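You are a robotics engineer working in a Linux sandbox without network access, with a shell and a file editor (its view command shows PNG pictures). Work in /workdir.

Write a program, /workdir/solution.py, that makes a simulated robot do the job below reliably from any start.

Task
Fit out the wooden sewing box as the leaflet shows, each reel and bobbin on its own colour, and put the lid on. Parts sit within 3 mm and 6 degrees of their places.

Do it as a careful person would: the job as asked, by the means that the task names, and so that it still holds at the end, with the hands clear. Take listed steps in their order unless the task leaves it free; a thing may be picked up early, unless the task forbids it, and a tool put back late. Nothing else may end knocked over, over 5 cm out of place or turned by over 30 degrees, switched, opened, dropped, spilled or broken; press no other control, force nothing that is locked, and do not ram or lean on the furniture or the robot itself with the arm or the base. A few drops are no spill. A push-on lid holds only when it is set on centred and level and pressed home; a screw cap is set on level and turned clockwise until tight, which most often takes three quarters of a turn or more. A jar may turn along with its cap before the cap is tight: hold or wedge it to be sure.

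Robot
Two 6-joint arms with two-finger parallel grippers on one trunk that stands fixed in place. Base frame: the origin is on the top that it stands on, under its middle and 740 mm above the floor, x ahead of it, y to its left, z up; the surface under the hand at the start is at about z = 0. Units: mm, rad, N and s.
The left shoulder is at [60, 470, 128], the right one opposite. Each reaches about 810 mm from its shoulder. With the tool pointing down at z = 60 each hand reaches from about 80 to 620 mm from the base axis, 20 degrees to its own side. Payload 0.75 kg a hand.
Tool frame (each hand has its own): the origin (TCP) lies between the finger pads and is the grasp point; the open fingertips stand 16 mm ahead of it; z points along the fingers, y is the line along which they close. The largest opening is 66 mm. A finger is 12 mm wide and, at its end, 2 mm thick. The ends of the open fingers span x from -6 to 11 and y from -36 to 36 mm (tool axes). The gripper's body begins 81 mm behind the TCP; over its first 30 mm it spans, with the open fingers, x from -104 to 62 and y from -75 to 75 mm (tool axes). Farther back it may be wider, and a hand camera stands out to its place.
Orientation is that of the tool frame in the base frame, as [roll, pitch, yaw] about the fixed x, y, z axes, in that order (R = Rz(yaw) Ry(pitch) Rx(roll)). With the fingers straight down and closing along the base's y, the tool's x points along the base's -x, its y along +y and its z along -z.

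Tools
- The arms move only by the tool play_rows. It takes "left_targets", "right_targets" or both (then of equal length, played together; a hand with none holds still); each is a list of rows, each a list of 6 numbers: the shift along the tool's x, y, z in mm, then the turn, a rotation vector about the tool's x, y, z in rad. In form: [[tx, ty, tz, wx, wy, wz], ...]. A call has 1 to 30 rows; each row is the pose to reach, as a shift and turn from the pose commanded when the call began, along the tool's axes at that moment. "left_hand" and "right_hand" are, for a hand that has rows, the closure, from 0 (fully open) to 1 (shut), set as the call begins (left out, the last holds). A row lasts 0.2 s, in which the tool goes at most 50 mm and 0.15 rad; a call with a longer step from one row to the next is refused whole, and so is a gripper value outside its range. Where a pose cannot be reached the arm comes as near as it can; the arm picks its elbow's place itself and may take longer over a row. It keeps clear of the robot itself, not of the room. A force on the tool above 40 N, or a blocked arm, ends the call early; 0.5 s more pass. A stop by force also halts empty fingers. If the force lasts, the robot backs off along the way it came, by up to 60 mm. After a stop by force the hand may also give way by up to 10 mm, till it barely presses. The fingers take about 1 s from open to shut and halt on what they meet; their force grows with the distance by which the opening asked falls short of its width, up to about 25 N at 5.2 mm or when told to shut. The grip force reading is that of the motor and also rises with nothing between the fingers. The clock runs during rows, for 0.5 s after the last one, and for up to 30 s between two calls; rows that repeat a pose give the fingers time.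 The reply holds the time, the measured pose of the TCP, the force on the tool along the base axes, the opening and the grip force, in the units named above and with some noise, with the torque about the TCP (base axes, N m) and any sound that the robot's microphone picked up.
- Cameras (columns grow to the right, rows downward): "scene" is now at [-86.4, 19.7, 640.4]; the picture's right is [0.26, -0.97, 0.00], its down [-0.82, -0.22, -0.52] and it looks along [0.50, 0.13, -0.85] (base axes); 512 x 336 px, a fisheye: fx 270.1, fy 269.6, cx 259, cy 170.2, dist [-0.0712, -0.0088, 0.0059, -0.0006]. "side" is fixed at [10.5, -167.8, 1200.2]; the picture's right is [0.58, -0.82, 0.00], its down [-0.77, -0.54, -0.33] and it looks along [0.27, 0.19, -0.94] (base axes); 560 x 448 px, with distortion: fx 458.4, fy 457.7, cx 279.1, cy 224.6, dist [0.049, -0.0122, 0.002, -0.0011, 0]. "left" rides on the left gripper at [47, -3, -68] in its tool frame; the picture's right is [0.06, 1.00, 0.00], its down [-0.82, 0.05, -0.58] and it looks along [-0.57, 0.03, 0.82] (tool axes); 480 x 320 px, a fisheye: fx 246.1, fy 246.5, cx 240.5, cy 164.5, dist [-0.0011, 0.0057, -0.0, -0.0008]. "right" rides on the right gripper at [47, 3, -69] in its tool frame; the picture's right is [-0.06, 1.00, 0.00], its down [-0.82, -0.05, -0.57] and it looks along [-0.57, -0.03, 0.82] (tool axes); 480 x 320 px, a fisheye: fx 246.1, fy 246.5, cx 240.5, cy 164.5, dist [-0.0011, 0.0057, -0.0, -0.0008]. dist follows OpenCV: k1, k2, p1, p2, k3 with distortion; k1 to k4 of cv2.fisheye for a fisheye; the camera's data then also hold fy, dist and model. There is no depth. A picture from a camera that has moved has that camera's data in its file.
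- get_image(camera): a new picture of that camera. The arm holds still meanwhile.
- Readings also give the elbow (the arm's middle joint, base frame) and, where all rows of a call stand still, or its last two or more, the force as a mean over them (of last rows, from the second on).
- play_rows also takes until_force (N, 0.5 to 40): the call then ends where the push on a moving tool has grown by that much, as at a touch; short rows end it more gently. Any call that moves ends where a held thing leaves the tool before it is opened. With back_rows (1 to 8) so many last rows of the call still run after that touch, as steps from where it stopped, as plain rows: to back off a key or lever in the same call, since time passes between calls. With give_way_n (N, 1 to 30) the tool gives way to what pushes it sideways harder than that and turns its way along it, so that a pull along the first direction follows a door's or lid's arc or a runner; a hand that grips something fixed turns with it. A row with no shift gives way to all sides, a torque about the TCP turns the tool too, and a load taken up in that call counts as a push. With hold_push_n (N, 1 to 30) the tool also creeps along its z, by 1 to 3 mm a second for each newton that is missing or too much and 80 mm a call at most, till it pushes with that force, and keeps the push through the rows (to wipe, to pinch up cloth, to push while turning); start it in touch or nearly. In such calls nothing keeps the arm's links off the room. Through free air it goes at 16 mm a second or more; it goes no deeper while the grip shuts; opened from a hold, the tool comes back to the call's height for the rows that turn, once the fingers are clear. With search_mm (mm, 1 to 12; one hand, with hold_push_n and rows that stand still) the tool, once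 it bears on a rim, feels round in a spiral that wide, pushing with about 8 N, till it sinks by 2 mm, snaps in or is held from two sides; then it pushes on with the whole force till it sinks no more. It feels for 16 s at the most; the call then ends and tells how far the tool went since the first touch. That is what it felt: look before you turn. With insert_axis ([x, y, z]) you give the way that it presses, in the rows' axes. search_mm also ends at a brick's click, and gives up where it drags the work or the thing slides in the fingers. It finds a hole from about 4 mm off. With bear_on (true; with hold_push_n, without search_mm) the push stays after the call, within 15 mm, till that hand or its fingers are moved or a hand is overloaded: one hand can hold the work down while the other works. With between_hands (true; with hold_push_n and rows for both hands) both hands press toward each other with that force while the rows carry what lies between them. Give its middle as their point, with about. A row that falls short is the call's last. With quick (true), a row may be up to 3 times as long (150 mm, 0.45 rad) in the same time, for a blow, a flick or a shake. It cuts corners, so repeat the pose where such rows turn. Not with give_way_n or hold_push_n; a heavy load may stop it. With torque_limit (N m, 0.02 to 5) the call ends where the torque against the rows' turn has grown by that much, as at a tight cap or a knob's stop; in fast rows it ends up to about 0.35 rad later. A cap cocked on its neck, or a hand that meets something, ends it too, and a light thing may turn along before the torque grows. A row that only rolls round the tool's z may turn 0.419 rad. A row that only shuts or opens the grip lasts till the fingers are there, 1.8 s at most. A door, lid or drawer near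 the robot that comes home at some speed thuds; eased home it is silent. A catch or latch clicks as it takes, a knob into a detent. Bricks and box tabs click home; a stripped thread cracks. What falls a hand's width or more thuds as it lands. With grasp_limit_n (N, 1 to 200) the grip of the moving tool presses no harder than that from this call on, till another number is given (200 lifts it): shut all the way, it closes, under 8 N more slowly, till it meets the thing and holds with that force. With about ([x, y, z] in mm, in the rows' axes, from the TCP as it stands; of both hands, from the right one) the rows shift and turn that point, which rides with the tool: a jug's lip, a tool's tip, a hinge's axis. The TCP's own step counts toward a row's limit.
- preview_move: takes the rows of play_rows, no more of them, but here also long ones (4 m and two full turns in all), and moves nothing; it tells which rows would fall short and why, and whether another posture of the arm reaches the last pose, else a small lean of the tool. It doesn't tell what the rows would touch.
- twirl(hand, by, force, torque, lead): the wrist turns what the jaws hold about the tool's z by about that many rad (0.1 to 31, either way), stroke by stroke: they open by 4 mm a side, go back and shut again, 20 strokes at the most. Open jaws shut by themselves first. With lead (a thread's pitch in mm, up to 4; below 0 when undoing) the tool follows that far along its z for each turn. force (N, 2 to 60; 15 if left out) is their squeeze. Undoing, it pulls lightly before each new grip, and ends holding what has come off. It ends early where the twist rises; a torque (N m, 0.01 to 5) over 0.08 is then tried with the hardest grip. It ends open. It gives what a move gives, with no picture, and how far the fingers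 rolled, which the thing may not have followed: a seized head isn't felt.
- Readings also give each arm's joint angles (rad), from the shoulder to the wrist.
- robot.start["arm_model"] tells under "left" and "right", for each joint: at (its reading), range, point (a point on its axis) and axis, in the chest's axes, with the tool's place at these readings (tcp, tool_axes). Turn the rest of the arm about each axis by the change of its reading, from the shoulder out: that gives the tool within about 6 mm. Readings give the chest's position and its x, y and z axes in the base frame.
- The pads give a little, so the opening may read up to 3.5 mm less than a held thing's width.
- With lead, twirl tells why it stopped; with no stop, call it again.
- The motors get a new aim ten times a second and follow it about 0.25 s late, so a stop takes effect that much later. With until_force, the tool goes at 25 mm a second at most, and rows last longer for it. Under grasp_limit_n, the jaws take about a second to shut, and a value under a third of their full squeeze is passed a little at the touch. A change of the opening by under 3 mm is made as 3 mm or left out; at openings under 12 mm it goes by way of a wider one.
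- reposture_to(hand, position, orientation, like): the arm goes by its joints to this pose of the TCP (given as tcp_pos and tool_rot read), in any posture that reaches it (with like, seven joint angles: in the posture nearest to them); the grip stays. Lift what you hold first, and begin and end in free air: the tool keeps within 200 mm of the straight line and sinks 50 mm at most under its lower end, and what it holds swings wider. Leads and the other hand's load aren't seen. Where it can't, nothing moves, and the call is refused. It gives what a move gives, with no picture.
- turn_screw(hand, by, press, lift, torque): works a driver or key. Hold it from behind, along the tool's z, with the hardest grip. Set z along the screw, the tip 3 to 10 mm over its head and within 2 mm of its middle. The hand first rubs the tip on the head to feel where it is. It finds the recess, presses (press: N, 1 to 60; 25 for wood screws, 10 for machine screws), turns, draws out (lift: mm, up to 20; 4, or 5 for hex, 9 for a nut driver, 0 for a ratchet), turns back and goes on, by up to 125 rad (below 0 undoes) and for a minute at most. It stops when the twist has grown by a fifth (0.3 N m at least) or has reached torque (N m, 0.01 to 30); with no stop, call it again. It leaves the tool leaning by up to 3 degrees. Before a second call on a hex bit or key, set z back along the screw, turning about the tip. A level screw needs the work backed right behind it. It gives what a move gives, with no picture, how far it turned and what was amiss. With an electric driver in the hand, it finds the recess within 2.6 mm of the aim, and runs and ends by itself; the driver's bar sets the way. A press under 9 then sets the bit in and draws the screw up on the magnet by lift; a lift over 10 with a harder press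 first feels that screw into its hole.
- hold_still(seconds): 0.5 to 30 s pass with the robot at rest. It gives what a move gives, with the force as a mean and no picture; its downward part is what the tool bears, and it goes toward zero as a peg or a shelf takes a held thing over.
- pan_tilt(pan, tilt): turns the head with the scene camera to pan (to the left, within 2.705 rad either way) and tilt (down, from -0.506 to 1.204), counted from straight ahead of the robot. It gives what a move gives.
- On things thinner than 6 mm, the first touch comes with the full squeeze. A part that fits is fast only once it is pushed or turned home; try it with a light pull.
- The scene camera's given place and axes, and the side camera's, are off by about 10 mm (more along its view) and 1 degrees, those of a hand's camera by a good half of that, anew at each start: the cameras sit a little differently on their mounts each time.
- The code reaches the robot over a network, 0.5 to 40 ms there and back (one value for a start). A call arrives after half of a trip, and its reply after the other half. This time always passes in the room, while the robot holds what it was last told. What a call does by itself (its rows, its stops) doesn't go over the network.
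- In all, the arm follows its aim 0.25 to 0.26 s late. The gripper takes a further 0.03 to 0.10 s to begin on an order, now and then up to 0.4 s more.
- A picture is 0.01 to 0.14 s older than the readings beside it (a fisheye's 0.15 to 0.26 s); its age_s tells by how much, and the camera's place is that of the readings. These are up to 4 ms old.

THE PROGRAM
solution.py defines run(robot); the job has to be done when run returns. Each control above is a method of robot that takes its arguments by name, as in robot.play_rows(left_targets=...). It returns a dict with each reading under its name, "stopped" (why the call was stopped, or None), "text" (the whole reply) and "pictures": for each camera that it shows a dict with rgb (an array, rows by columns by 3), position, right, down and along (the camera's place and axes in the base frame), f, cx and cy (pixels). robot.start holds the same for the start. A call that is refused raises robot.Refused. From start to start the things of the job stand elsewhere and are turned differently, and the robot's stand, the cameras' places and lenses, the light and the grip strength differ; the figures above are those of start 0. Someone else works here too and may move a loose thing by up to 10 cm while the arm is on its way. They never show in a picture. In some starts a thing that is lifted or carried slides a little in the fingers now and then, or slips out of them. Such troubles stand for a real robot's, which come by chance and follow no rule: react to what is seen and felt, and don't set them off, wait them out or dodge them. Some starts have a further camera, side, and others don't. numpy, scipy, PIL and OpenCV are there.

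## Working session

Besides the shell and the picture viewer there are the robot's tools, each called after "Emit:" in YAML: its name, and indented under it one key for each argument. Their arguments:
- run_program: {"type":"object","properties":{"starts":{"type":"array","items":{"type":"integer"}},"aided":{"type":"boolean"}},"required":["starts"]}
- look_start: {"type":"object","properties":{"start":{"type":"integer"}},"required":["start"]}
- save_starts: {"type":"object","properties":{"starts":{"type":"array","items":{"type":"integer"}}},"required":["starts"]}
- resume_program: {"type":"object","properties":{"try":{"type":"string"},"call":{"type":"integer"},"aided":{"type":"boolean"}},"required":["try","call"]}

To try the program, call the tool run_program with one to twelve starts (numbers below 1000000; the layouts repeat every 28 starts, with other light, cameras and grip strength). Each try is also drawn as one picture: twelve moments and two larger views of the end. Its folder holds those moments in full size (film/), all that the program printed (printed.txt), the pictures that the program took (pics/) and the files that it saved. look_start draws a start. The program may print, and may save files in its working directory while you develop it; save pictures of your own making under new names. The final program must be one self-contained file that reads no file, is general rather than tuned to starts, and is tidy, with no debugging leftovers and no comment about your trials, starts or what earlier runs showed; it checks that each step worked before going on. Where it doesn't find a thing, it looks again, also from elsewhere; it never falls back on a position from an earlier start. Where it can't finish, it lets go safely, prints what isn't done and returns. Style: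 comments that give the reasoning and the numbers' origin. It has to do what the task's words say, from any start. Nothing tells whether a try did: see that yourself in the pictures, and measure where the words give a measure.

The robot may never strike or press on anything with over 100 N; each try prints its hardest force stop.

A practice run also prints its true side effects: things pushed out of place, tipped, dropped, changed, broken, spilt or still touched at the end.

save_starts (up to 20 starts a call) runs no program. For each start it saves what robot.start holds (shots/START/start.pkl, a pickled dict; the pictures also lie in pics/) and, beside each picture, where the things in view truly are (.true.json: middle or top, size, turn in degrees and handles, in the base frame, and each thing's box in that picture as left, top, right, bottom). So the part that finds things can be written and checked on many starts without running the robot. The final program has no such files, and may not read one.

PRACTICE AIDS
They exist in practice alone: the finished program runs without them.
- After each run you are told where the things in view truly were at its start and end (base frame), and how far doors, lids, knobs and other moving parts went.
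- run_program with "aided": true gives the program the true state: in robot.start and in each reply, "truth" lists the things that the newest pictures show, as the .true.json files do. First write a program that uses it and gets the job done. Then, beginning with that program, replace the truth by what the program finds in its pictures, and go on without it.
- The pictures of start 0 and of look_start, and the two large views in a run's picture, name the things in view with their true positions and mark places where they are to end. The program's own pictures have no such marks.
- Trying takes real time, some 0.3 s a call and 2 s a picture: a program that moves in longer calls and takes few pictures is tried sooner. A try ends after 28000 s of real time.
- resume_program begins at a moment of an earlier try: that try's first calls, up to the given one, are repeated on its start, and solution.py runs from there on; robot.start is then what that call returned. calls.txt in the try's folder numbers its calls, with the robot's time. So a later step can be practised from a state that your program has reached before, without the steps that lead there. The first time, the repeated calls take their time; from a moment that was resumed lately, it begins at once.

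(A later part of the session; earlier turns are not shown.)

```bash
cd /workdir; cat src/l_job.py
```

```text
# ----------------------------------------------------------------------------------------------
# The job
# ----------------------------------------------------------------------------------------------
def rise_of(part, T):
    """The height of a part's underside at T; of a divider or the lid, that of its highest corner."""
    return T[2, 3] + (0 if part.round else np.abs(T[2, :2]) @ part.solids[0][3:5])


class Job(Finder):
    def approach(self, arm, thing, plan):
        """Bring the open hand over a thing and look again. Returns whether the plan still suits."""
        part, start = thing.shape, squared(thing.shape, thing.T)
        target, opening = start @ plan.take, opening_to_take(self.room, plan.span)
        try:
            self.rise(arm)
            self.travel(arm, shifted(target, way_in(target) * (above(target, start) - target)[2, 3]), **arm.opened(opening))
            if not arm.reaches(target):
                raise Trouble("the hand would come too near to the robot")
        except Trouble as trouble:
            note("refused", trouble)
            self.room.refused.append((arm.side, target))
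            return False
        view = self.look(arm)
        arm.plan, thing.T = plan, start
        if arm.mate.held:
            return bool(self.refit(thing, [view], 7))
        self.notice(view, [thing] if part.round else ())
        # The rack's turn may have been settled only now, which swaps a divider's ends.
        if norm(gap(thing.T, start)[3:]) > 0.3:
            return False
        if not self.refit(thing, [view], 7):
            thing.lose()
            self.notice(view)
            return False
        before, now = (pose_costs(self.room, arm.side, T @ plan.take, thing, T, opening, lenient=True) for T in (start, thing.T))
        suits = np.isfinite(now) and now < before + 6
        if not suits and norm(gap(thing.T, start)[:3]) < 3:
            self.room.refused.append((arm.side, target))
        return suits

    def grasp(self, arm, thing):
        """Go down round the thing, shut the fingers, and check that they hold it."""
        plan, target = arm.plan, thing.T @ arm.plan.take
        arm.come_down(shifted(target, 6 * way_in(target)), way_in(target))
        if self.refit(thing, [self.look(arm)], 2) is False:
            if not arm.mate.held:
                thing.lose()
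            raise Trouble("the " + thing.name + " has been moved")
        # For the 4 mm edges of a lying divider, the fingertips have to bear on what it lies on.
        target = raised(thing.T @ plan.take, -3 if thing.shape.flat and plan.span > 10 else 0)
        arm.creep(np.eye(4), target, 1.2)
        arm.grip(0)
        note("grasp", gap(arm.tool, target)[:3], arm.width)
        if not arm.holds():
            self.let_go(arm, opening_to_take(self.room, plan.span))
            thing.score = 0.0
            raise Trouble("the fingers missed the " + thing.name)
        # The pads centre the thing. From here on its axes are those in which it will be left.
        hold = inv(arm.tool) @ thing.T
        hold[1, 3] -= (hold @ plan.take)[1, 3]
        arm.held, thing.handled = thing, True
        arm.hold = arm.first_hold = hold @ plan.take @ inv(plan.leave)

    def choose(self, thing):
        """The best next move for a thing, of those whose poses the robot allows; a tight one if there is no other."""
        room = self.room
        for room.gap, room.daring in ((15, 0), (7, 0), (7, 3)):
            for _ in range(25):
                plan = next_move(room, thing)
                if plan is None:
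                    break
                poses = squared(thing.shape, thing.T) @ plan.take, plan.goal @ plan.leave
                refused = [(plan.side, T) for T in poses if not self.arms[plan.side].reaches(T, False)]
                if not refused:
                    return plan
                note("preview refused", plan.cost)
                room.refused += refused
        room.refused.clear()
        thing.score = 0.0
        raise Trouble("no hand can get at the " + thing.name)

    def fell_in(self, thing):
        """Whether a thing that slipped from the fingers has dropped into its seat."""
        if thing.T is not None and norm(thing.middle - apply(self.rig.box() @ thing.seat, UP * thing.shape.height / 2)) < 4:
            thing.seated = True
            self.inspect(thing, [])
        return thing.seated

    def take(self, thing):
        """Find a thing and pick it up. Returns the arm that holds it, or None if that needs another go."""
        part = thing.shape
        for _ in range(3):
            if thing.T is None:
                self.seek(thing)
                if self.fell_in(thing):
                    return None
            if thing.T is not None and part.round and (part.shiny or lean(thing.T) > 0.06 or thing.score < part.clear):
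                self.study(thing)
            if thing.T is not None:
                break
        else:
            raise Trouble("the " + thing.name + " is not to be found")
        plan = self.choose(thing)
        note("==", thing.name, plan.side, plan.onto, plan.cost, thing.T[:3, 3], lean(thing.T))
        arm = self.arms[plan.side]
        self.park(arm.mate)
        if not self.approach(arm, thing, plan):
            return None
        self.grasp(arm, thing)
        self.lift(arm)
        return arm

    def lift(self, arm):
        """Lift what the hand has just taken. If the rack comes along with a divider, put it back and try again.

        Leant outward by over the slot's play of 2.5 degrees, a divider jams; leant inward, it sheds the rack."""
        rack, start, foot = self.room.rack, arm.tool, arm.held.T[:3, 3]
        racked = arm.held in dict(self.groups(rack)[0]) if rack.T is not None else False
        for inward in (2 * DEG, 4 * DEG, 6 * DEG):
            if racked:
                turn = rack.T[:3, 0] * inward * round(apply(inv(rack.T), foot)[1] / 32)
                arm.line(pose(foot, rot(turn)) @ pose(-foot) @ start, 8)
            self.rise(arm, 3)
            view = self.measure_load(arm, fresh=True)[0]
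            if not racked or inward > 5 * DEG or self.stands(rack, view):
                return
            arm.come_down(raised(start, 20))
            arm.creep(np.eye(4), start, 2)

    def let_go(self, arm, opening, seated=False):
        self.carry(arm)
        arm.grip(opening)
        if arm.held:
            arm.held.seated, arm.held = seated, None
        self.rise(arm, 3)

    def post_helper(self, arm):
        """Bring the other hand's camera to where it sees the held thing from the side, and the box with it."""
        helper, part, seat = arm.mate, arm.held.shape, self.rig.box() @ arm.held.seat
        toward, lens = bearing(helper.side, seat[:3, 3]), self.lens[helper.side]
        options = np.array(list(itertools.product(toward + np.arange(-6, 7) * 0.25, np.array([50, 60, 68]) * DEG,
                                                  (230, 270, 320), (70, 95, 120))))
        poses = np.array([camera_pose(np.r_[seat[:2, 3], z], *option) for *option, z in options])
        outline = outline_balls(part)[:, :3]
        P = np.vstack([apply(raised(seat, part.gate + 11), outline), apply(raised(seat, 15), outline)])
        shown = np.array([lens.sees(lens.pixels(apply(inv(T @ self.rig.mount(helper.side)), P))).mean() for T in poses])
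        azimuth, slant, distance, _ = options.T
        cost = 3 * np.cos(azimuth - heading(seat)) ** 2 + abs(azimuth - toward) / 2 + distance / 100 - 2 * slant - 8 * shown
        poses = poses[np.argsort(cost)]
        for _ in range(3):
            view = self.go_and_look(helper, poses)
            note("helper", view and view.box_fit and view.box_fit.share)
            if view is None or view.box_fit:
                break
            poses = poses[norm(poses[:, :3, 3] - helper.tool[:3, 3], axis=1) > 50]
        return helper if view and view.box_fit else None

    def respin(self, arm, goals, onto):
        """Choose among goals for the held thing as it now sits in the fingers, and a turn about its axis.

        Returns the goal's index; the thing's axes are turned to suit."""
        thing, part = arm.held, arm.held.shape
        spins = np.array([flat_pose(0, 0, 0, a) for a in np.arange(0, 6.28, np.pi / 12 if part.round else np.pi)])
        cost = np.array([leave_costs(self.room, arm.side, goal @ spins @ inv(arm.hold), thing, goal, onto, arm.plan.span, True)
                         for goal in goals])
        note("spin", cost[0, 0], cost.min(1))
        cost[:, 0] -= 3
        if not np.isfinite(cost.min()):
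            raise Trouble("there is no room for the hand as it holds the " + thing.name)
        i, k = np.unravel_index(cost.argmin(), cost.shape)
        arm.hold, arm.first_hold = arm.hold @ inv(spins[k]), arm.first_hold @ inv(spins[k])
        return i

    def arrive(self, arm):
        """Carry the held thing to above its seat, and make sure that the box is still there.

        Returns the arm that watches, if any, and where the thing is to be let go."""
        thing = arm.held
        for attempt in range(3):
            self.rise(arm)
            self.park(arm.mate)
            goals = seat_goals(self.room, thing)
            choice = self.respin(arm, goals, "seat")
            self.travel(arm, above(goals[choice] @ inv(arm.hold), goals[choice]))
            view = self.measure_load(arm)[0]
            helper = None if thing.shape.round else self.post_helper(arm)
            fits = [v.box_fit for v in (self.measure_load(arm, helper) if helper else [view]) if v.box_fit]
            note("arrive", [(f.count, round(f.share, 2)) for f in fits])
            if any(fit.share > (0.66 if thing.shape is not LID else 0.58) - 0.1 * attempt for fit in fits):
                return helper, thing.shape.leaves[choice]
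            self.find_box_again()
        raise Trouble("the box is not where it should be")

    def height(self, arm):
        """How far the held thing is above its seat."""
        self.carry(arm)
        off = inv(self.rig.box() @ arm.held.seat) @ arm.held.T
        note("off", off[:3, 3], rotvec(off) / DEG, arm.force)
        return rise_of(arm.held.shape, off)

    def centre(self, arm, goal):
        """Steer the held thing, at the height that it has, to within 0.8 mm of a goal. Returns the miss."""
        for strides in range(9):
            miss = gap(goal, arm.tool @ arm.hold)
            if norm(miss[:2]) < 0.8 or strides == 8:
                note("centre", strides, miss[:3])
                return norm(miss[:2])
            arm.creep(arm.hold, raised(goal, -miss[2]))

    def press_home(self, arm, helper, at):
        """Lower a divider that is in its slots, or the lid, till it bears on its seat. Returns whether it does."""
        height = self.height(arm)
        for sway in (0, 0.6, 1.2, 1.8):
            # Halfway down, the notches of two dividers meet: that takes short strides again.
            if height > 30 and not sway:
                arm.creep(arm.hold, at(27), 3)
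            if height < 15 or arm.creep(arm.hold, at(min(height, 22) - 7), 1, sway):
                arm.creep(arm.hold, at(-3), 2.5 - sway, sway)
            self.measure_load(arm, helper)
            height = self.height(arm)
            if height < 2:
                return True
            if height > arm.held.shape.free:
                break
            arm.line(at(height + 3) @ inv(arm.hold), 8, 1)
        return False

    def insert(self, arm):
        """Fit the held thing in its seat and let go."""
        thing, part = arm.held, arm.held.shape
        helper, leave = self.arrive(arm)

        def at(height):
            return shifted(self.rig.box() @ thing.seat @ pose(UP * height, leave[:3, :3]), doubt)

        # What one picture tells least is how far off a small thing is: each attempt allows for another error.
        sight = unit(thing.middle - (arm.tool @ CAMERA[arm.side])[:3, 3]) * (1, 1, 0) * (part.round and part.width < 40)
        # A long thing tips in the fingers if one end is caught, so it is tried less far past its gate.
        end, bite = leave[2, 3], 9 if part.round else 5
        for attempt in range(6 if part.round else 10):
            doubt = sight * (0, 3, -3, 5.5, 0, -5.5)[attempt % 6]
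            arm.come_down(at(max(part.gate, end) + (8 if part.round else 11)) @ inv(arm.hold))
            self.measure_load(arm, helper)
            note("over", self.height(arm))
            arm.creep(arm.hold, at(max(part.gate - bite, end)), 1, min(0.4 * attempt, 1.0 if part.round else 1.5))
            if not part.round:
                self.measure_load(arm, helper)
            if self.height(arm) > part.free:
                continue
            if part.flat:
                arm.creep(arm.hold, at(part.gate - 13), 2)
                self.measure_load(arm, helper)
                if self.height(arm) > part.free - 3:
                    continue
            if part.round and end < part.gate - bite:
                arm.creep(arm.hold, at(end), 3)
                if self.height(arm) > part.free - 2.5:
                    continue
            # Nothing guides a wide part as it falls the last few mm: off centre it lands on its ring.
            if part.width > 40 and self.centre(arm, at(end)) > 1.4 + 0.3 * attempt:
                continue
            if part.round or self.press_home(arm, helper, at):
                note("attempts", attempt + 1)
                return self.let_go(arm, opening_to_leave(part.width), True)
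        raise Trouble("the " + thing.name + " would not go in")

    def set_down(self, arm, goal):
        """Stand or lay the held thing on the table; going 3 mm too low makes sure that it is down."""
        thing = arm.held
        if lean(goal) < 0.1:
            self.respin(arm, [goal], "table")
        self.travel(arm, above(goal @ inv(arm.hold), goal))
        self.measure_load(arm)
        if not arm.reaches(goal @ inv(arm.hold)):
            raise Trouble("the hand would come too near to the robot")
        arm.come_down(raised(goal, 12) @ inv(arm.hold))
        arm.creep(arm.hold, raised(goal, -3), 2)
        self.let_go(arm, arm.plan.span + 12)
        thing.T, thing.score = goal, 0.7
        self.notice(self.look(arm))

    def hand_over(self, giver, goal):
        """Pass the held thing to the other hand."""
        thing, taker = giver.held, giver.mate
        self.park(taker)
        self.travel(giver, goal @ inv(giver.hold))
        self.measure_load(giver)
        for _ in range(3):
            self.carry(giver)
            options = plans(self.room, thing, thing.T, seat_goals(self.room, thing), "seat", [taker.side], [self.figure(giver)])
            if options and self.approach(taker, thing, options[0]):
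                break
        else:
            raise Trouble("the other hand can't take the " + thing.name)
        self.grasp(taker, thing)
        giver.grip(opening_to_take(self.room, giver.plan.span))
        giver.held = None
        giver.line(giver.tool @ pose((0, 0, -50)), 20)
        self.park(giver)
        self.measure_load(taker, fresh=True)

    def deliver(self, arm):
        """Bring the held thing where the arm's plan wants it."""
        thing, plan = arm.held, arm.plan
        if plan.onto == "table":
            return self.set_down(arm, plan.goal)
        if plan.onto == "hand":
            self.hand_over(arm, plan.goal)
            return self.deliver(arm.mate)
        self.insert(arm)
        self.inspect(thing, [self.look(arm)])

    def sits(self, thing, views):
        """Whether these views together show a thing in its seat: True, False, or None if they leave it open."""
        part, seat = thing.shape, self.rig.box() @ thing.seat
        prior = information((3, 3, 1.5), 0.08 if part.round else 0.02)
        fit = max((self.fit(thing, views, raised(seat, dz), prior, (4, 3, 2)) for dz in (0, 4, 8)),
                  key=lambda f: f.share - 0.01 * (f.T[2, 3] - seat[2, 3]))
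        exact = self.fit(thing, views, seat, information(0.3, 0.005), (3, 2))
        off = inv(seat) @ fit.T
        aside = norm(apply(off, UP * part.height / 2)[:2])
        note("sits", thing.name, len(views), fit.count, fit.share, exact.share, aside, rise_of(part, off), lean(off) / DEG)
        # Just inside the task's 3 mm and 6 degrees. A thing that rests on anything is off by more.
        if fit.count > 20 and fit.share > 0.45 and aside < 2.8 and rise_of(part, off) < 2.5 and lean(off) < 5.5 * DEG:
            return True
        return False if fit.count > 60 and (fit.share > max(0.45, exact.share + 0.12) or exact.share < 0.2) else None

    def inspect(self, thing, first):
        """Make sure that a thing sits, with up to four views if the first don't show it. One that doesn't is loose again."""
        part, views, verdict = thing.shape, [], None
        more = self.close_views(apply(self.rig.box() @ thing.seat, UP * part.height), 200 + part.half_length / 2, 30)
        for count, view in enumerate(itertools.chain(first, more), 1):
            if view.box_seen is not None:
                views.append(view)
            for seen in views:
                seen.T = self.rig.box() @ inv(seen.box_seen)
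            scene = self.room.scene([thing])
            views = [v for v in views if self.in_view(v, part, self.rig.box() @ thing.seat, scene + v.others) > 0.2]
            # A wide part has play in its ring, and one view can't tell its height from its place.
            if count >= len(first) and len(views) > (part.width > 40):
                verdict = self.sits(thing, views)
            if verdict or len(views) > 3:
                break
        if verdict is False:
            thing.seated, thing.T, thing.score = False, self.rig.box() @ thing.seat, 0.0

    def put_aside(self, arm):
        """Change the arm's plan: the held thing goes onto the table, to be taken anew."""
        thing, plan = arm.held, arm.plan
        for place in free_spots(self.room, thing, [arm.side], 8):
            # A divider that is held by its edges can only be laid flat.
            rests = LYING_DIVIDER if thing.shape.flat and plan.span > 10 else [np.eye(4)]
            goals = [flat_pose(*place, 0, yaw) @ rest for yaw in np.arange(12) * np.pi / 6 for rest in rests]
            cost = pose_costs(self.room, arm.side, np.array(goals) @ inv(arm.hold), thing, goals[0], plan.span + 12)
            if np.isfinite(cost.min()):
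                plan.goal, plan.onto = goals[cost.argmin()], "table"
                return

    def recover(self):
        """After trouble, lift the hands clear and see what they still hold."""
        for arm in self.arms.values():
            try:
                arm.play([arm.aim])
                if arm.held and not arm.holds():
                    self.carry(arm)
                    arm.held.lose()
                    arm.held = None
                self.rise(arm)
                if arm.held:
                    self.measure_load(arm)
                    self.rise(arm)
            except Trouble:
                continue

    def holder(self):
        return next((arm for arm in self.arms.values() if arm.held), None)

    def fit_in(self, thing):
        """Take a thing to its seat, by way of the table or the other hand if need be. Returns whether it sits."""
        troubles = 0
        for _ in range(20):
            if thing.seated or troubles > (7 if self.holder() else 4):
                break
            try:
                arm = self.holder() or self.take(thing)
                if arm:
                    self.deliver(arm)
            except Trouble as trouble:
                note("TROUBLE", trouble)
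                print(trouble)
                troubles += 1
                self.recover()
                if self.holder() and (troubles > 3 or thing.shape.round and troubles % 2 == 0):
                    self.put_aside(self.holder())
        if self.holder():
            raise Trouble("the " + thing.name + " can't be put down")
        return thing.seated

    def fit_all(self, things):
        """Fit these things in their order and look them over; what doesn't sit then gets a second go."""
        for _ in range(2):
            for thing in things:
                TAG[0] = thing.name
                if not self.fit_in(thing) and not thing.shape.round:
                    return False
            TAG[0] = "review"
            views = list(itertools.islice(self.close_views(apply(self.rig.box(), UP * 30), 250, 20), 2))
            for thing in [t for t in things if t.seated]:
                self.inspect(thing, views)
            if all(thing.seated for thing in things):
                return True
        return False

    def work(self):
        *parts, lid = self.room.kit
        self.get_ready()
        self.sweep(np.ones(len(TABLE_POINTS), np.float32), lambda: all(t.score > t.shape.clear for t in parts[3:]))
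        for large in (self.room.board, lid, self.room.rack):
            self.examine(large)
        if self.fit_all(parts[:3]) and self.fit_all(parts):
            self.fit_all([lid])

    def stand_down(self, arm):
        """Take a hand clear of the work. What it still holds is lowered till it bears on something, and left there."""
        if arm.held:
            self.carry(arm)
            lowest = apply(arm.held.T, outline_balls(arm.held.shape)[:, :3])[:, 2].min()
            with contextlib.suppress(Trouble):
                arm.creep(np.eye(4), raised(arm.tool, -lowest - 3), 4)
            self.let_go(arm, arm.plan.span + 12)
        self.park(arm)


def run(robot):
    job = Job(robot)
    try:
        job.work()
    except Trouble as trouble:
        print(trouble)
    for arm in job.arms.values():
        try:
            job.stand_down(arm)
        except Trouble as trouble:
            print(trouble)
    left = [thing.name for thing in job.room.kit if not thing.seated]
    print("Not done: " + ", ".join(left) if left else "The box is fitted out and its lid is on.")
```

```bash
cd /workdir; cat devhead.py devtail.py; ls runs | tail -40
```

```text
import pickle,time,sys
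import numpy as np
np.set_printoptions(suppress=True,linewidth=200,precision=1)
LOG=[];TAG=[''];NOTES=[]
def note(*a):
    s=' '.join('%.2f'%x if isinstance(x,(float,np.floating)) else str(x).replace('np.float64','') for x in a);NOTES.append('%3d '%len(LOG)+s)

_look=Arm.look
def look_logged(a):
    real=a.robot
    class F:
        def get_image(s,camera): s.o=real.get_image(camera=camera);return s.o
        def play_rows(s,**k): return real.play_rows(**k)
    f=a.robot=F()
    try: v=_look(a)
    finally: a.robot=real
    p=dict(f.o['pictures'][a.side]);p['rgb']=cv2.imencode('.jpg',p['rgb'],[1,97,cv2.IMWRITE_JPEG_SAMPLING_FACTOR,cv2.IMWRITE_JPEG_SAMPLING_FACTOR_444])[1]
    J=JOB[0]
    LOG.append(dict(side=a.side,pic=p,tag=TAG[0],q=a.q,aim=a.aim,width=a.width,x=a.rig.x.copy(),tweak=a.tweak,force=a.force,truth=f.o.get('truth'),hold=a.hold,held=a.held and a.held.name,
        things=[(t.name,t.T) for t in (J.room.rack,J.room.board,J.room.leaflet,*J.room.kit)],seated=[t.seated for t in J.room.kit],walls={k:w.T for k,w in J.room.walls.items()},other=(a.mate.q,a.mate.width)));return v
Arm.look=look_logged;JOB=[]
_hv=Finder.head_view
HEAD=[]
def hv(s):
    v=_hv(s);HEAD.append(copy.copy(v));HEAD[-1].smooth=HEAD[-1].others=None;HEAD[-1]=HEAD[-1].__dict__;return v
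Finder.head_view=hv
_init=Worker.__init__
def init_logged(s,robot): _init(s,robot);JOB.append(s)
Worker.__init__=init_logged
def from_truth(room,tr):
    by={t.name:t for t in room.kit}
    for t in tr:
        n=t['name'];c=np.array(t['centre'],float);yaw=t['yaw']*DEG
        if 'box' in n: room.rig.put_box(flat_pose(c[0],c[1],0,yaw),5);continue
        if n=='long divider':
            T=flat_pose(c[0],c[1],8,yaw);by[n].T=T;room.rack.T=T@flat_pose(0,32,-8)
            for th,y in zip(room.kit[1:3],(32,64)): th.T=T@flat_pose(0,y)
            continue
        if n=='short divider': continue
        th=by[n.replace(' cotton','').replace(' plastic','').replace('round ','').replace('silver ','')]
        R=rot((0,0,yaw+np.pi/2))@rot((0,t.get('tilt',0)*DEG,0));th.T=pose(c-R[:,2]*th.shape.height/2,R)
    a,b=by['red bobbin'].T[:3,3],by['blue bobbin'].T[:3,3];d=b-a;m=(a+b)/2
    room.board.T=flat_pose(m[0],m[1],0,np.arctan2(d[1],d[0])-np.pi/2)@flat_pose(-8,0)
_run=globals().get('run')
def run(robot):
    t0=time.process_time()
    try: (globals().get('run2') or _run)(robot)
    finally:
        pickle.dump(dict(log=LOG,head=HEAD,start=robot.start),open('log.pkl','wb'));open('notes.txt','w').write('\n'.join(NOTES)+'\n');print('cpu',round(time.process_time()-t0),'pictures',len(LOG))
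030_start92
030_start93
030_start95
031_start82
031_start85
031_start92
031_start95
032_start0
032_start1
032_start10
032_start12
032_start13
032_start3
032_start4
032_start5
032_start6
032_start7
032_start8
032_start9
033_start0
033_start10
033_start13
033_start3
033_start4
033_start5
033_start6
033_start9
034_start100
034_start102
034_start103
034_start105
034_start107
034_start108
034_start109
034_start110
034_start111
034_start96
034_start98
034_start99
035_start96
```

```bash
cd /workdir; cat src/k_find.py
```

```text
# ----------------------------------------------------------------------------------------------
# Finding the things
# ----------------------------------------------------------------------------------------------
WALL = Shape().solid((0, 300), (-1500, 1500), (0, 1200)).block((6, 300), (-1500, 1500), (0, 1200), FELT, 1, False)
# The rack's three slots lie 32 mm apart; the long divider stands in an outer one. The middle one is
# emptied last: alone in an outer slot, a divider is easily wedged by the rack's own weight.
RACK_SLOTS = [flat_pose(0, y, 8) for y in (-32, 32, 0)]
TABLE_POINTS = np.array([(x, y, 15.0) for x in range(-20, 680, 25) for y in range(-500, 660, 25)])


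def lying_pose(part, place, yaw):
    return flat_pose(*place[:2], place[2] + part.width / 2, yaw) @ pose(R=rot((0, part.topples, 0))) @ pose(-UP * part.height / 2)


def group_edges(view, group, T, others):
    """The visible edges of a group of shapes [(shape, place), ...] at T, as those of one thing."""
    parts = []
    for i, (shape, place) in enumerate(group):
        e = visible_edges(view, shape, T @ place, [(s, T @ p) for s, p in group[:i] + group[i + 1:]] + others, 4)
        parts.append((apply(place, e.P), e.D @ place[:3, :3].T, e.change))
    return Edges(view, *map(np.vstack, zip(*parts)))


class Finder(Worker):
    def __init__(self, robot):
        super().__init__(robot)
        self.lens, self.head_error, self.random = {}, np.eye(4), np.random.default_rng(0)

    def head_view(self):
        """A picture of the whole table, with the arms out of the way."""
        self.robot.pan_tilt(pan=0.0, tilt=1.05)
        self.robot.hold_still(seconds=0.5)
        view = View(self.robot.get_image(camera="scene")["pictures"]["scene"])
        view.T, view.others = self.head_error @ view.T, [self.figure(arm) for arm in self.arms.values()]
        return view

    def calibrate_head(self, view):
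        """Put the head's camera right by the box, once the hands have measured where that is."""
        explain(view, view.others)
        for _, T in match(view, [(BOX, np.eye(4))], turned_about(self.rig.box(), (-0.03, 0, 0.03)), 60, 3)[:1]:
            fit = Fit(lambda T: [visible_edges(view, BOX, T, view.others)], T, information(20, 0.015), (4, 3, 2, 2))
            note("head", fit.count, fit.share, gap(fit.T, self.rig.box()) * (1, 1, 1, 57, 57, 57))
            if fit.share > 0.6:
                self.head_error = self.rig.box() @ inv(fit.T)
                view.T = self.head_error @ view.T

    def find_large(self, view, group, yaws, but, lying=np.eye(4), centres=((330, -300), (330, 0), (330, 300))):
        """The correlation and the pose of a large thing's best match anywhere in the head's view."""
        explain(view, self.room.scene(but) + view.others)
        rough = [found for x, y in centres
                 for found in match(view, group, [flat_pose(x, y, 0, yaw) @ lying for yaw in yaws], 230, 6)]
        fine = [found for _, T in sorted(rough, key=lambda f: -f[0])[:4]
                for found in match(view, group, turned_about(T, np.arange(-2, 3) * 3 * DEG), 16, 4)]
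        return max(fine, key=lambda f: f[0], default=(0, None))

    def find_box(self, view, last=None):
        group = [(BOX, np.eye(4))] + [(thing.shape, thing.seat) for thing in self.room.kit if thing.seated]
        yaws = np.arange(24) * 15 * DEG if last is None else heading(last) + np.arange(-4, 5) * 12 * DEG
        score, T = self.find_large(view, group, yaws, [self.room.box, *self.room.kit])
        note("box", score)
        if score < 0.55:
            raise Trouble("the box is not to be seen")
        self.rig.put_box(T, 20)

    def find_walls(self, view, margin):
        """Put the walls where the view shows them, less a margin. The left arm's foot takes up y to 572 mm."""
        walls = self.room.walls
        for axis in (0, 1):
            at = find_wall(view, axis, self.room.scene(walls.values()) + view.others)
            note("wall", axis, at)
            if at and (axis not in walls or -30 < at - walls[axis].T[axis, 3] < 110):
                wall = walls.setdefault(axis, Thing("wall", WALL))
                wall.T = flat_pose(0, 0, 0, axis * np.pi / 2) @ flat_pose(max(at - margin, 566), 0)

    def find_rack(self, view):
        """Find the rack, with the dividers that have not been taken from it."""
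        room = self.room
        slots = {thing: slot for thing, slot in zip(room.kit, RACK_SLOTS) if not thing.handled}
        group = [(RACK, np.eye(4))] + [(thing.shape, slot) for thing, slot in slots.items()]
        score, T = self.find_large(view, group, np.arange(24) * 15 * DEG, [room.rack, *slots])
        note("rack", score)
        if score > 0.5:
            room.rack.T = T
            for thing, slot in slots.items():
                thing.T = T @ slot

    def find_lid(self, view):
        lid = self.room.kit[-1]
        score, T = self.find_large(view, [(LID, np.eye(4))], np.arange(18) * 10 * DEG, [lid])
        note("lid", score)
        lid.T = T if score > 0.5 else None

    def overview(self, view, margin):
        """Find the large things in the head's view, each in what those before it leave unexplained."""
        room = self.room
        for thing in (room.rack, room.board, room.leaflet, *room.kit):
            thing.T = None
        self.find_rack(view)
        self.find_lid(view)
        score, T = self.find_large(view, [(BOARD, np.eye(4))], np.arange(-3, 4) * 10 * DEG, [room.board])
        room.board.T = T if score > 0.25 else None
        score, T = self.find_large(view, [(LEAFLET, np.eye(4))], np.arange(-3, 4) * 8 * DEG, [room.leaflet], LEAFLET_LEAN, [(540, 40)])
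        room.leaflet.T = T if score > 0.35 else None
        self.find_walls(view, margin)

    def calibrate(self, arm, count=6):
        """Look at the box from several sides: that tells the arm's errors, and where the box is."""
        seen = 0
        for turn, slant, distance in ((0, 30, 280), (0.8, 25, 260), (-0.8, 25, 260), (0, 50, 300), (1.6, 20, 230), (-1.6, 20, 230))[:count]:
            middle = apply(self.rig.box(), (0, 0, 30))
            poses = [camera_pose(middle, bearing(arm.side, middle) + turn * k, (slant + more) * DEG, distance + farther)
                     for k in (1, 0.7) for more, farther in ((0, 0), (12, 0), (12, 50), (25, 50))]
            view = self.go_and_look(arm, poses, (55, 30, 20)[min(seen, 2)])
            seen += bool(view and view.box_fit)
            note("calibrate", arm.side, view and view.box_fit and (view.box_fit.count, round(view.box_fit.share, 2), round(view.box_fit.surprise)))
        return seen

    def showing(self, lens, cameras):
        """How well each of these camera poses shows each of the table's points, from 0 to 1."""
        Q = np.einsum("npi,nij->npj", TABLE_POINTS - cameras[:, None, :3, 3], cameras[:, :3, :3]).astype(np.float32)
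        return lens.sees(lens.pixels(Q)) * np.clip((520 - norm(Q, axis=2)) / 150, 0, 1).astype(np.float32)

    def sweep(self, weights, done, in_box=()):
        """Take the pictures that show the most of the table's points by their weights, till done() holds."""
        options = []
        for arm in self.arms.values() if not done() else ():
            poses = np.array([camera_pose(np.array([x, y, 0.0]), bearing(arm.side, (x, y)) + turn, slant * DEG, 320)
                              for x in range(110, 600, 90) for y in range(-440, 600, 90)
                              for turn in (-1.5, -0.75, 0, 0.75, 1.5) for slant in (10, 30)])
            poses = poses[slack(arm.side, self.rig.joints(arm.side, poses)) > 0.08]
            options.append((arm, poses, self.showing(self.lens[arm.side], poses @ self.rig.mount(arm.side))))
        need, last = np.ones(len(TABLE_POINTS), np.float32), None
        while not done():
            gains = [np.minimum(shown, need) @ weights * (1.5 if arm is last else 1) for arm, _, shown in options]
            (arm, poses, shown), gain = max(zip(options, gains), key=lambda o: o[1].max())
            if gain.max() < 30 * weights.mean():
                return
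            order, last = np.argsort(-gain)[:12], arm
            self.park(arm.mate)
            view = self.go_and_look(arm, poses[order])
            shown[order] = 0
            if view:
                self.notice(view, in_box=in_box)
                rays = TABLE_POINTS - view.T[:3, 3]
                clear = cast(self.room.scene(self.room.kit), view.T[:3, 3], unit(rays))[0] > norm(rays, axis=1) - 30
                need = np.maximum(need - self.showing(self.lens[arm.side], view.T[None])[0] * np.where(clear, 0.8, 0.2), 0)
                note("sweep", arm.side, gain.max(), need.mean())

    def in_view(self, view, shape, T, scene):
        """The share of a shape's edges that the view should show, and from near enough."""
        eye = view.T[:3, 3]
        P = apply(T, shape.edges(apply(inv(T), eye), 8)[0])
        P = P[::len(P) // 150 + 1]
        far = norm(P - eye, axis=1)
        return np.mean(view.sees(view.project(P), 4) & (far < 480) & (cast(scene, eye, unit(P - eye))[0] > far - 12))

    def groups(self, thing):
        """The ways a large thing may look: the rack, with what it still holds, either way round."""
        room = self.room
        if thing is not room.rack:
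            return [[(thing, np.eye(4))]]
        inside = [(t, inv(thing.T) @ t.T) for t in room.kit[:3] if t.T is not None and not t.seated]
        inside = [(t, place) for t, place in inside if norm(place[:3, 3]) < 50 and lean(place) < 0.2]
        return [[(thing, np.eye(4))] + [(t, flat_pose(0, 0, 0, turn) @ place) for t, place in inside] for turn in (0, np.pi)]

    def check_large(self, view, thing):
        """Measure the rack, the board, the leaflet or the lid anew if the view shows enough of it."""
        groups = self.groups(thing)
        scene = self.room.scene([t for t, _ in groups[0]]) + view.others
        seen = self.in_view(view, thing.shape, thing.T, scene)
        if seen < max(0.35, thing.score - 0.15):
            return
        explain(view, scene)
        best = None
        for reach, turns in ((40, (-3, 0, 3)), (125, range(-24, 25, 8))):
            for group in groups:
                shapes = [(t.shape, place) for t, place in group]
                for score, T in match(view, shapes, turned_about(thing.T, np.array(turns) * DEG), reach, 3)[:1]:
                    fit = Fit(lambda T: [group_edges(view, shapes, T, scene)], T, information((5, 5, 1), (0.005, 0.005, 0.05)), (8, 5, 3, 2))
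                    note("large", thing.name, reach, seen, score, fit.count, fit.share, gap(fit.T, thing.T)[:2])
                    if score > 0.3 and fit.count > 60 and fit.share > 0.45 and (best is None or fit.share + score > best[0]):
                        best = fit.share + score, fit.T, group
            if best:
                T = step(thing.T, gap(best[1], thing.T) * (1, 1, 0, 0, 0, 1))
                for t, place in best[2]:
                    t.T, t.score = T @ place, seen
                return

    def resting_poses(self, thing, place):
        """The ways in which a round part may stand or lie at this place."""
        room, part, board = self.room, thing.shape, self.room.board.T
        under = room.scene([*room.kit[:-1], *room.walls.values()])
        level = 500 - np.median([cast(under, np.r_[place[:2] + d, 500], -UP[None])[0][0]
                                 for d in ((7, 0), (-4, 6), (-4, -6))])
        level = 8 if 8 < level < 26 and norm(place[:2] - room.box.T[:2, 3]) > 170 else level
        poses, seat = [flat_pose(*place[:2], level)], room.box.T @ thing.seat
        if norm(place[:2] - seat[:2, 3]) < 20:
            # Caught on the edge of its seat, it leans by about 0.16 rad.
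            poses += [seat] + [raised(seat, 4) @ pose(R=rot((0.16 * np.cos(a), 0.16 * np.sin(a), 0))) for a in range(6)]
        if board is not None:
            # On the board a bobbin sits on a collar; over its edge a part leans with one side on the table.
            local = apply(inv(board), place)[:2]
            inside = (104, 123) - np.abs(local)
            if inside.min() > 0 and part.height < 15:
                poses.append(flat_pose(*place[:2], 15))
            for k in np.flatnonzero(np.abs(inside) < part.width / 2 + part.height / 4) if inside.min() > -part.width else ():
                axis = np.cross(UP, board[:3, k]) * np.sign(local[k])
                poses += [pose((*place[:2], 0.4 * part.width * tilt), rot(axis * tilt)) for tilt in (0.22, 0.36)]
                poses += [flat_pose(*place[:2], 8 - min(level, 8))]
        if part.width < 40:
            poses += [lying_pose(part, (*place[:2], level), k * np.pi / 6) for k in range(6 if part.flips else 12)]
        return poses

    def judge(self, view, thing, poses, reach, scene, count=2):
        """The best few of these poses for a part, slid by up to reach mm and fitted, with scores from 0 to 1."""
        part, judged = thing.shape, [(0.0, poses[0])]
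        group, grain = [(part, np.eye(4))], np.clip(norm(poses[0][:3, 3] - view.T[:3, 3]) / view.f, part.width / 20, 2.5)
        found = match_outline(view, part, poses, reach, scene) if part.shiny else match(view, group, poses, reach, grain, scene)
        for likeness, T in found[:count]:
            if likeness > max(0.25, found[0][0] - 0.06 * count) and self.in_view(view, part, T, scene) > 0.6:
                fit = Fit(lambda T: [visible_edges(view, part, T, scene, 1.5)], T, information((3, 3, 0.5), (0.06, 0.06, 0.1)), (3, 2))
                if part.shiny:
                    score = (likeness + sum(f[0] for f in match(view, group, [T], 1.5 * grain, grain, scene))) / 2
                else:
                    score = 0.65 * likeness + 0.35 * fit.share * min(1, fit.count / 25)
                judged.append((score, fit.T))
        return sorted(judged, key=lambda j: -j[0])

    def backdrop(self, view, but):
        """Explain a view by all but these things. Returns that scene, and where the table and the box show."""
        room, fixed = self.room, self.room.things(but)
        scene = [(t.shape, t.T) for t in fixed] + [(room.feet, np.eye(4)), *view.others]
        explain(view, scene)
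        return (scene, np.isin(view.behind, [-1] + [i for i, t in enumerate(fixed) if t is room.board or t.shape is LID]),
                np.isin(view.behind, [i for i, t in enumerate(fixed) if t is room.box or t.seated]))

    def place_of(self, view, uv, scene):
        """Where the middle of a part seen at this pixel would be; None if that is too far off to tell."""
        eye, ray = view.T[:3, 3], view.T[:3, :3] @ view.rays(uv)
        place = eye + ray * (cast(scene, eye, ray[None])[0][0] + 14 / min(ray[2], -0.1))
        near = norm(place - eye) < 470 and -50 < place[0] < 760 and -520 < place[1] < 700 and ray[2] < -0.4
        return place if near else None

    def confirm(self, view, thing, scene, others):
        """Whether the view shows a part where it was. One that it should show and doesn't is given up."""
        if self.in_view(view, thing.shape, thing.T, scene + others) < 0.85:
            return False
        score, T = self.judge(view, thing, [thing.T], 16, scene)[0]
        if score < thing.shape.clear:
            score, T = max((score, T), self.judge(view, thing, self.resting_poses(thing, thing.middle), 16, scene)[0], key=lambda j: j[0])
        note("check", thing.name, score, thing.score)
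        if score > thing.shape.clear - 0.3:
            thing.T = T if score > thing.score - 0.1 else thing.T
            thing.score = min(0.9, max(score, thing.score) + 0.02)
        else:
            thing.score -= 0.2
            if thing.score < thing.shape.clear - 0.3:
                thing.lose()
        return score > thing.shape.clear

    def notice(self, view, but=(), in_box=()):
        """Check all that should be in a picture, and search it for parts that are missing or have moved.

        Only the things in_box are sought in the box as well: its shadows would pass for the dull ones."""
        room, eye = self.room, view.T[:3, 3]
        for thing in (room.rack, room.board, room.leaflet, room.kit[-1]):
            if thing.T is not None and not thing.seated and thing not in but:
                self.check_large(view, thing)
        held = [arm.held for arm in self.arms.values()]
        parts = [t for t in room.kit if t.shape.round and not t.seated and t not in but and t not in held]
        scene, ground, inside = self.backdrop(view, parts)
        sure = [thing for thing in parts if thing.T is not None and self.confirm(
            view, thing, scene, [(t.shape, t.T) for t in parts if t.T is not None and t is not thing])]
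        offers = []
        for thing in [t for t in parts if t not in sure and t.score < 0.85 and not t.shape.shiny]:
            places = [self.place_of(view, uv, scene) for uv in blobs(view, ground | inside & (thing in in_box), thing.shape)]
            places = [p for p in places if p is not None and not any(t.score > 0.82 and norm(
                np.cross(t.middle - eye, unit(p - eye))) < 0.6 * max(t.shape.width, t.shape.height) for t in parts)]
            offers += [(*self.judge(view, thing, self.resting_poses(thing, place), thing.shape.width / 3 + 6, scene)[0], thing)
                       for place in places[:3]]
        for offer in sorted(offers, key=lambda o: -o[0]):
            self.accept(*offer, parts)
        for thing in [t for t in parts if t.shape.shiny and t not in sure]:
            scene, ground, inside = self.backdrop(view, [thing])
            places = [self.place_of(view, uv, scene) for uv in glints(view, ground | inside & (thing in in_box))]
            for place in [p for p in places if p is not None][:4]:
                score, T = self.judge(view, thing, self.resting_poses(thing, place), 15, scene)[0]
                middle = apply(T, (0, 0, thing.shape.height / 2))
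                if room.distances(middle[None, None], np.zeros(1), [thing], [(room.feet, np.eye(4))]).min() > 2.5:
                    self.accept(score, T, thing, ())

    def accept(self, score, T, thing, parts):
        """Take T for a part's pose if that is its best so far, and better than what else was thought to be there."""
        middle = apply(T, (0, 0, thing.shape.height / 2))
        rivals = [t for t in parts if t.T is not None and norm(t.middle - middle) < (t.shape.width + thing.shape.width) * 0.45]
        if score > max([thing.shape.clear - 0.15] + [t.score for t in (thing, *rivals)]) \
                and all(norm(middle - place) > 15 for place in thing.not_at):
            note("found", thing.name, score, middle.round(), lean(T))
            for rival in rivals:
                rival.lose()
            thing.T, thing.score = T, score

    def close_views(self, point, distance=200, slant=38):
        """Pictures of a point from one side after another, each by the nearer arm if that can."""
        for turn in (0.9, -0.9, 0.0, 1.9, -1.9, np.pi):
            for arm in sorted(self.arms.values(), key=lambda a: norm(point - SHOULDER[a.side])):
                if not arm.held:
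                    poses = [camera_pose(point, bearing(arm.side, point) + turn + aside, (slant + more) * DEG, distance + farther)
                             for farther in (0, 40, 90) for more in (0, -14, 12, -28) for aside in (0, 0.3, -0.3)]
                    self.park(arm.mate)
                    view = self.go_and_look(arm, poses)
                    if view:
                        yield view
                        break

    def study(self, thing):
        """Look at a round part from three sides and settle how it stands or lies, if it is there at all."""
        part, middle, views, guesses = thing.shape, thing.middle, [], []
        for view in self.close_views(middle):
            self.notice(view, [thing])
            scene = self.backdrop(view, [thing])[0]
            if self.in_view(view, part, thing.T, scene) > 0.7:
                views.append((view, scene))
                guesses += self.judge(view, thing, [thing.T, *self.resting_poses(thing, middle)], 16, scene, 3)
            if len(views) == 3:
                break
        if not views:
            return
        # A pose that is right in one picture only has the wrong height or lean: the others show it elsewhere.
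        judged = max(([self.judge(view, thing, [T], 4, scene)[0] for view, scene in views]
                      for _, T in sorted(guesses, key=lambda g: -g[0])[:7]), key=lambda js: sum(j[0] for j in js))
        scores, T = np.array([j[0] for j in judged]) + 1e-6, judged[0][1]
        note("study", thing.name, scores, lean(T), T[:3, 3])
        if scores.mean() < part.clear - 0.24:
            thing.not_at.append(middle)
            thing.lose()
        else:
            thing.T = step(T, np.average([gap(j[1], T) for j in judged], 0, scores ** 4))
            thing.score = max(scores.max(), part.clear + 0.05)

    def seek(self, thing):
        """Look for a thing: round its last place, in the box, then everywhere."""
        room = self.room
        if not thing.shape.round:
            return self.seek_large(thing)
        weights = [np.ones(len(TABLE_POINTS), np.float32)]
        if thing.last is not None:
            weights.insert(0, np.float32(np.exp(-0.5 * (norm((TABLE_POINTS - thing.last[:3, 3])[:, :2], axis=1) / 80) ** 2)))
        for weight in weights:
            self.sweep(weight, lambda: thing.T is not None, [thing] if thing.handled else ())
            if thing.T is None and thing.handled:
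                for view in self.close_views(apply(room.box.T, (0, 0, 30)), 260, 18):
                    self.notice(view, in_box=[thing])
                    if thing.T is not None:
                        return
        if thing.T is None:
            thing.not_at.clear()

    def find_fallen(self, thing, views):
        """Search views for a divider or the lid in any pose near its last place. Returns the share met, and the pose.

        Of many random poses the best are kept and scattered anew, ever less widely and on sharper clues."""
        room, part = self.room, thing.shape
        middle, half = np.array(part.solids[0][:3]), np.array(part.solids[0][3:6])
        along, across = half * (1, 0, 0), half * ((0, 0, 1) if part.flat else (0, 1, 0))
        sides = [(along, across), (across, along), (across - 10 * unit(across), along)]
        lines = np.array([np.linspace(k * a - b, k * a + b, 8) for a, b in sides for k in (-1, 1)])
        outline = lines[:4].reshape(-1, 3)
        for view in views:
            explain(view, room.scene([thing]) + view.others)
        images = [clues(view, part.colour) for view in views]
        last = flat_pose(*apply(thing.last, middle)[:2], 0, heading(thing.last))
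        poses = np.array([raised(last, z) @ pose(R=rot((k * (np.pi / 8 if part.flat else 0.03), 0, 0)))
                          for z in (2, 15, 30, 45, 60, 72) for k in range(-4, 4)])
        poses = scattered(poses, 4000, (15, 28, 28), 0.15, self.random)
        for blur, keep, spread in ((5, 1500, 6), (3.5, 600, 4), (2.5, 300, 2.5), (1.5, 100, 1.5), (1.2, 4, 0)):
            poses = poses[np.abs(placed(poses, outline)[..., 2].min(1) - 36) < 38 + blur]
            score = sum(match_plate(view, cv2.GaussianBlur(image, (0, 0), blur) * (blur / 2, blur / 2, 1), lines, poses)
                        for view, image in zip(views, images))
            # Only the best of those that are much alike stays, and none that cuts into something.
            poses = poses[np.argsort(-score)]
            cells = np.round(np.c_[poses[:, :3, 3] / 3, poses[:, :3, 0] * 40, poses[:, 2, 1:3] * 10] / blur)
            poses = poses[np.sort(np.unique(cells, axis=0, return_index=True)[1])[:3 * keep + 100]]
            d = room.distances(placed(poses, 0.9 * outline), np.zeros(len(outline)), [thing, room.rack]).min(1)
            poses = poses[d > -1 - blur][:keep]
            if spread:
                poses = scattered(poses, 35, spread * np.array([1.5, 1, 1]), spread * np.array([0.04, 0.01, 0.01]), self.random)
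        # The notches settle which edge is up, and the slide along it.
        guesses = [T @ pose((slide, 0, 0), rot((roll, 0, 0))) @ pose(-middle)
                   for T in poses for roll in (0, np.pi) for slide in (0, -8, 8, -16, 16)]
        others = room.scene([thing])
        fits = [Fit(lambda T: [visible_edges(view, part, T, others + view.others, 4, True) for view in views],
                    T, information(4, 0.1), (4, 3, 2)) for T in guesses if lean(T) < 2.4]
        return max(((fit.share, fit.T) for fit in fits if fit.count > 100), key=lambda f: f[0], default=(0, None))

    def seek_large(self, thing):
        """Look for the lid or a divider: round the place where it fell, then with the head and from nearby."""
        room = self.room
        if thing.handled:
            aim = thing.last[:3, 3] * (1, 1, 0) + (0, 0, 30) + self.random.normal(size=3) * (12, 12, 0)
            views = list(itertools.islice(self.close_views(aim, 270, self.random.uniform(22, 36)), 4))
            share, T = self.find_fallen(thing, views) if views else (0, None)
            note("fallen", share, T if T is None else (T[:3, 3], lean(T)))
            if share > 0.6:
                thing.T, thing.score = T, 1.0
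                return
        for arm in self.arms.values():
            self.park(arm)
        view = self.head_view()
        if thing.shape is LID:
            self.find_lid(view)
        elif thing.handled:
            score, T = self.find_large(view, [(thing.shape, np.eye(4))], np.arange(18) * 10 * DEG, [thing], LYING_DIVIDER[0])
            note("lying", score)
            thing.last = T if score > 0.6 else thing.last
        else:
            self.find_rack(view)
        large = thing if thing.shape is LID else room.rack
        large.score = 0.0
        self.examine(large)

    def examine(self, large):
        """Measure a large thing from nearby, if only the head has seen it so far."""
        if large.T is not None and not large.score:
            for view in itertools.islice(self.close_views(large.T[:3, 3], 280, 25), 3):
                self.check_large(view, large)
                if large.score:
                    return

    def find_box_again(self):
        """Someone has moved the box: find it with the head, then with a free hand."""
        for arm in self.arms.values():
            self.park(arm)
        self.find_box(self.head_view(), self.rig.box())
        self.calibrate(next(arm for arm in self.arms.values() if not arm.held), 3)

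    def get_ready(self):
        for arm in self.arms.values():
            arm.sync()
            self.travel(arm, PARK[arm.side], **arm.opened(FULL_OPENING))
            view = arm.look()
            arm.learn_mount(view)
            # What the camera shows well: 12 px clear of the fingers and of the picture's rim.
            view.free = cv2.erode(view.free.astype(np.uint8), np.ones((25, 25)), borderValue=0) > 0
            self.lens[arm.side] = view
        # Till it is calibrated, the head's camera misplaces the walls by up to 45 mm; then by 15, a hand's by 6.
        view = self.head_view()
        self.find_box(view)
        self.overview(view, 45)
        for arm in self.arms.values():
            self.calibrate(arm)
            self.park(arm)
        self.calibrate_head(view)
        self.overview(view, 15)
        corner = self.go_and_look(self.arms["left"], [camera_pose(np.array([x, y, 0.0]), 0.8, 45 * DEG, 300)
                                                      for y in (560, 520, 470) for x in (560, 500)])
        if corner:
            self.find_walls(corner, 6)
            self.notice(corner)
```

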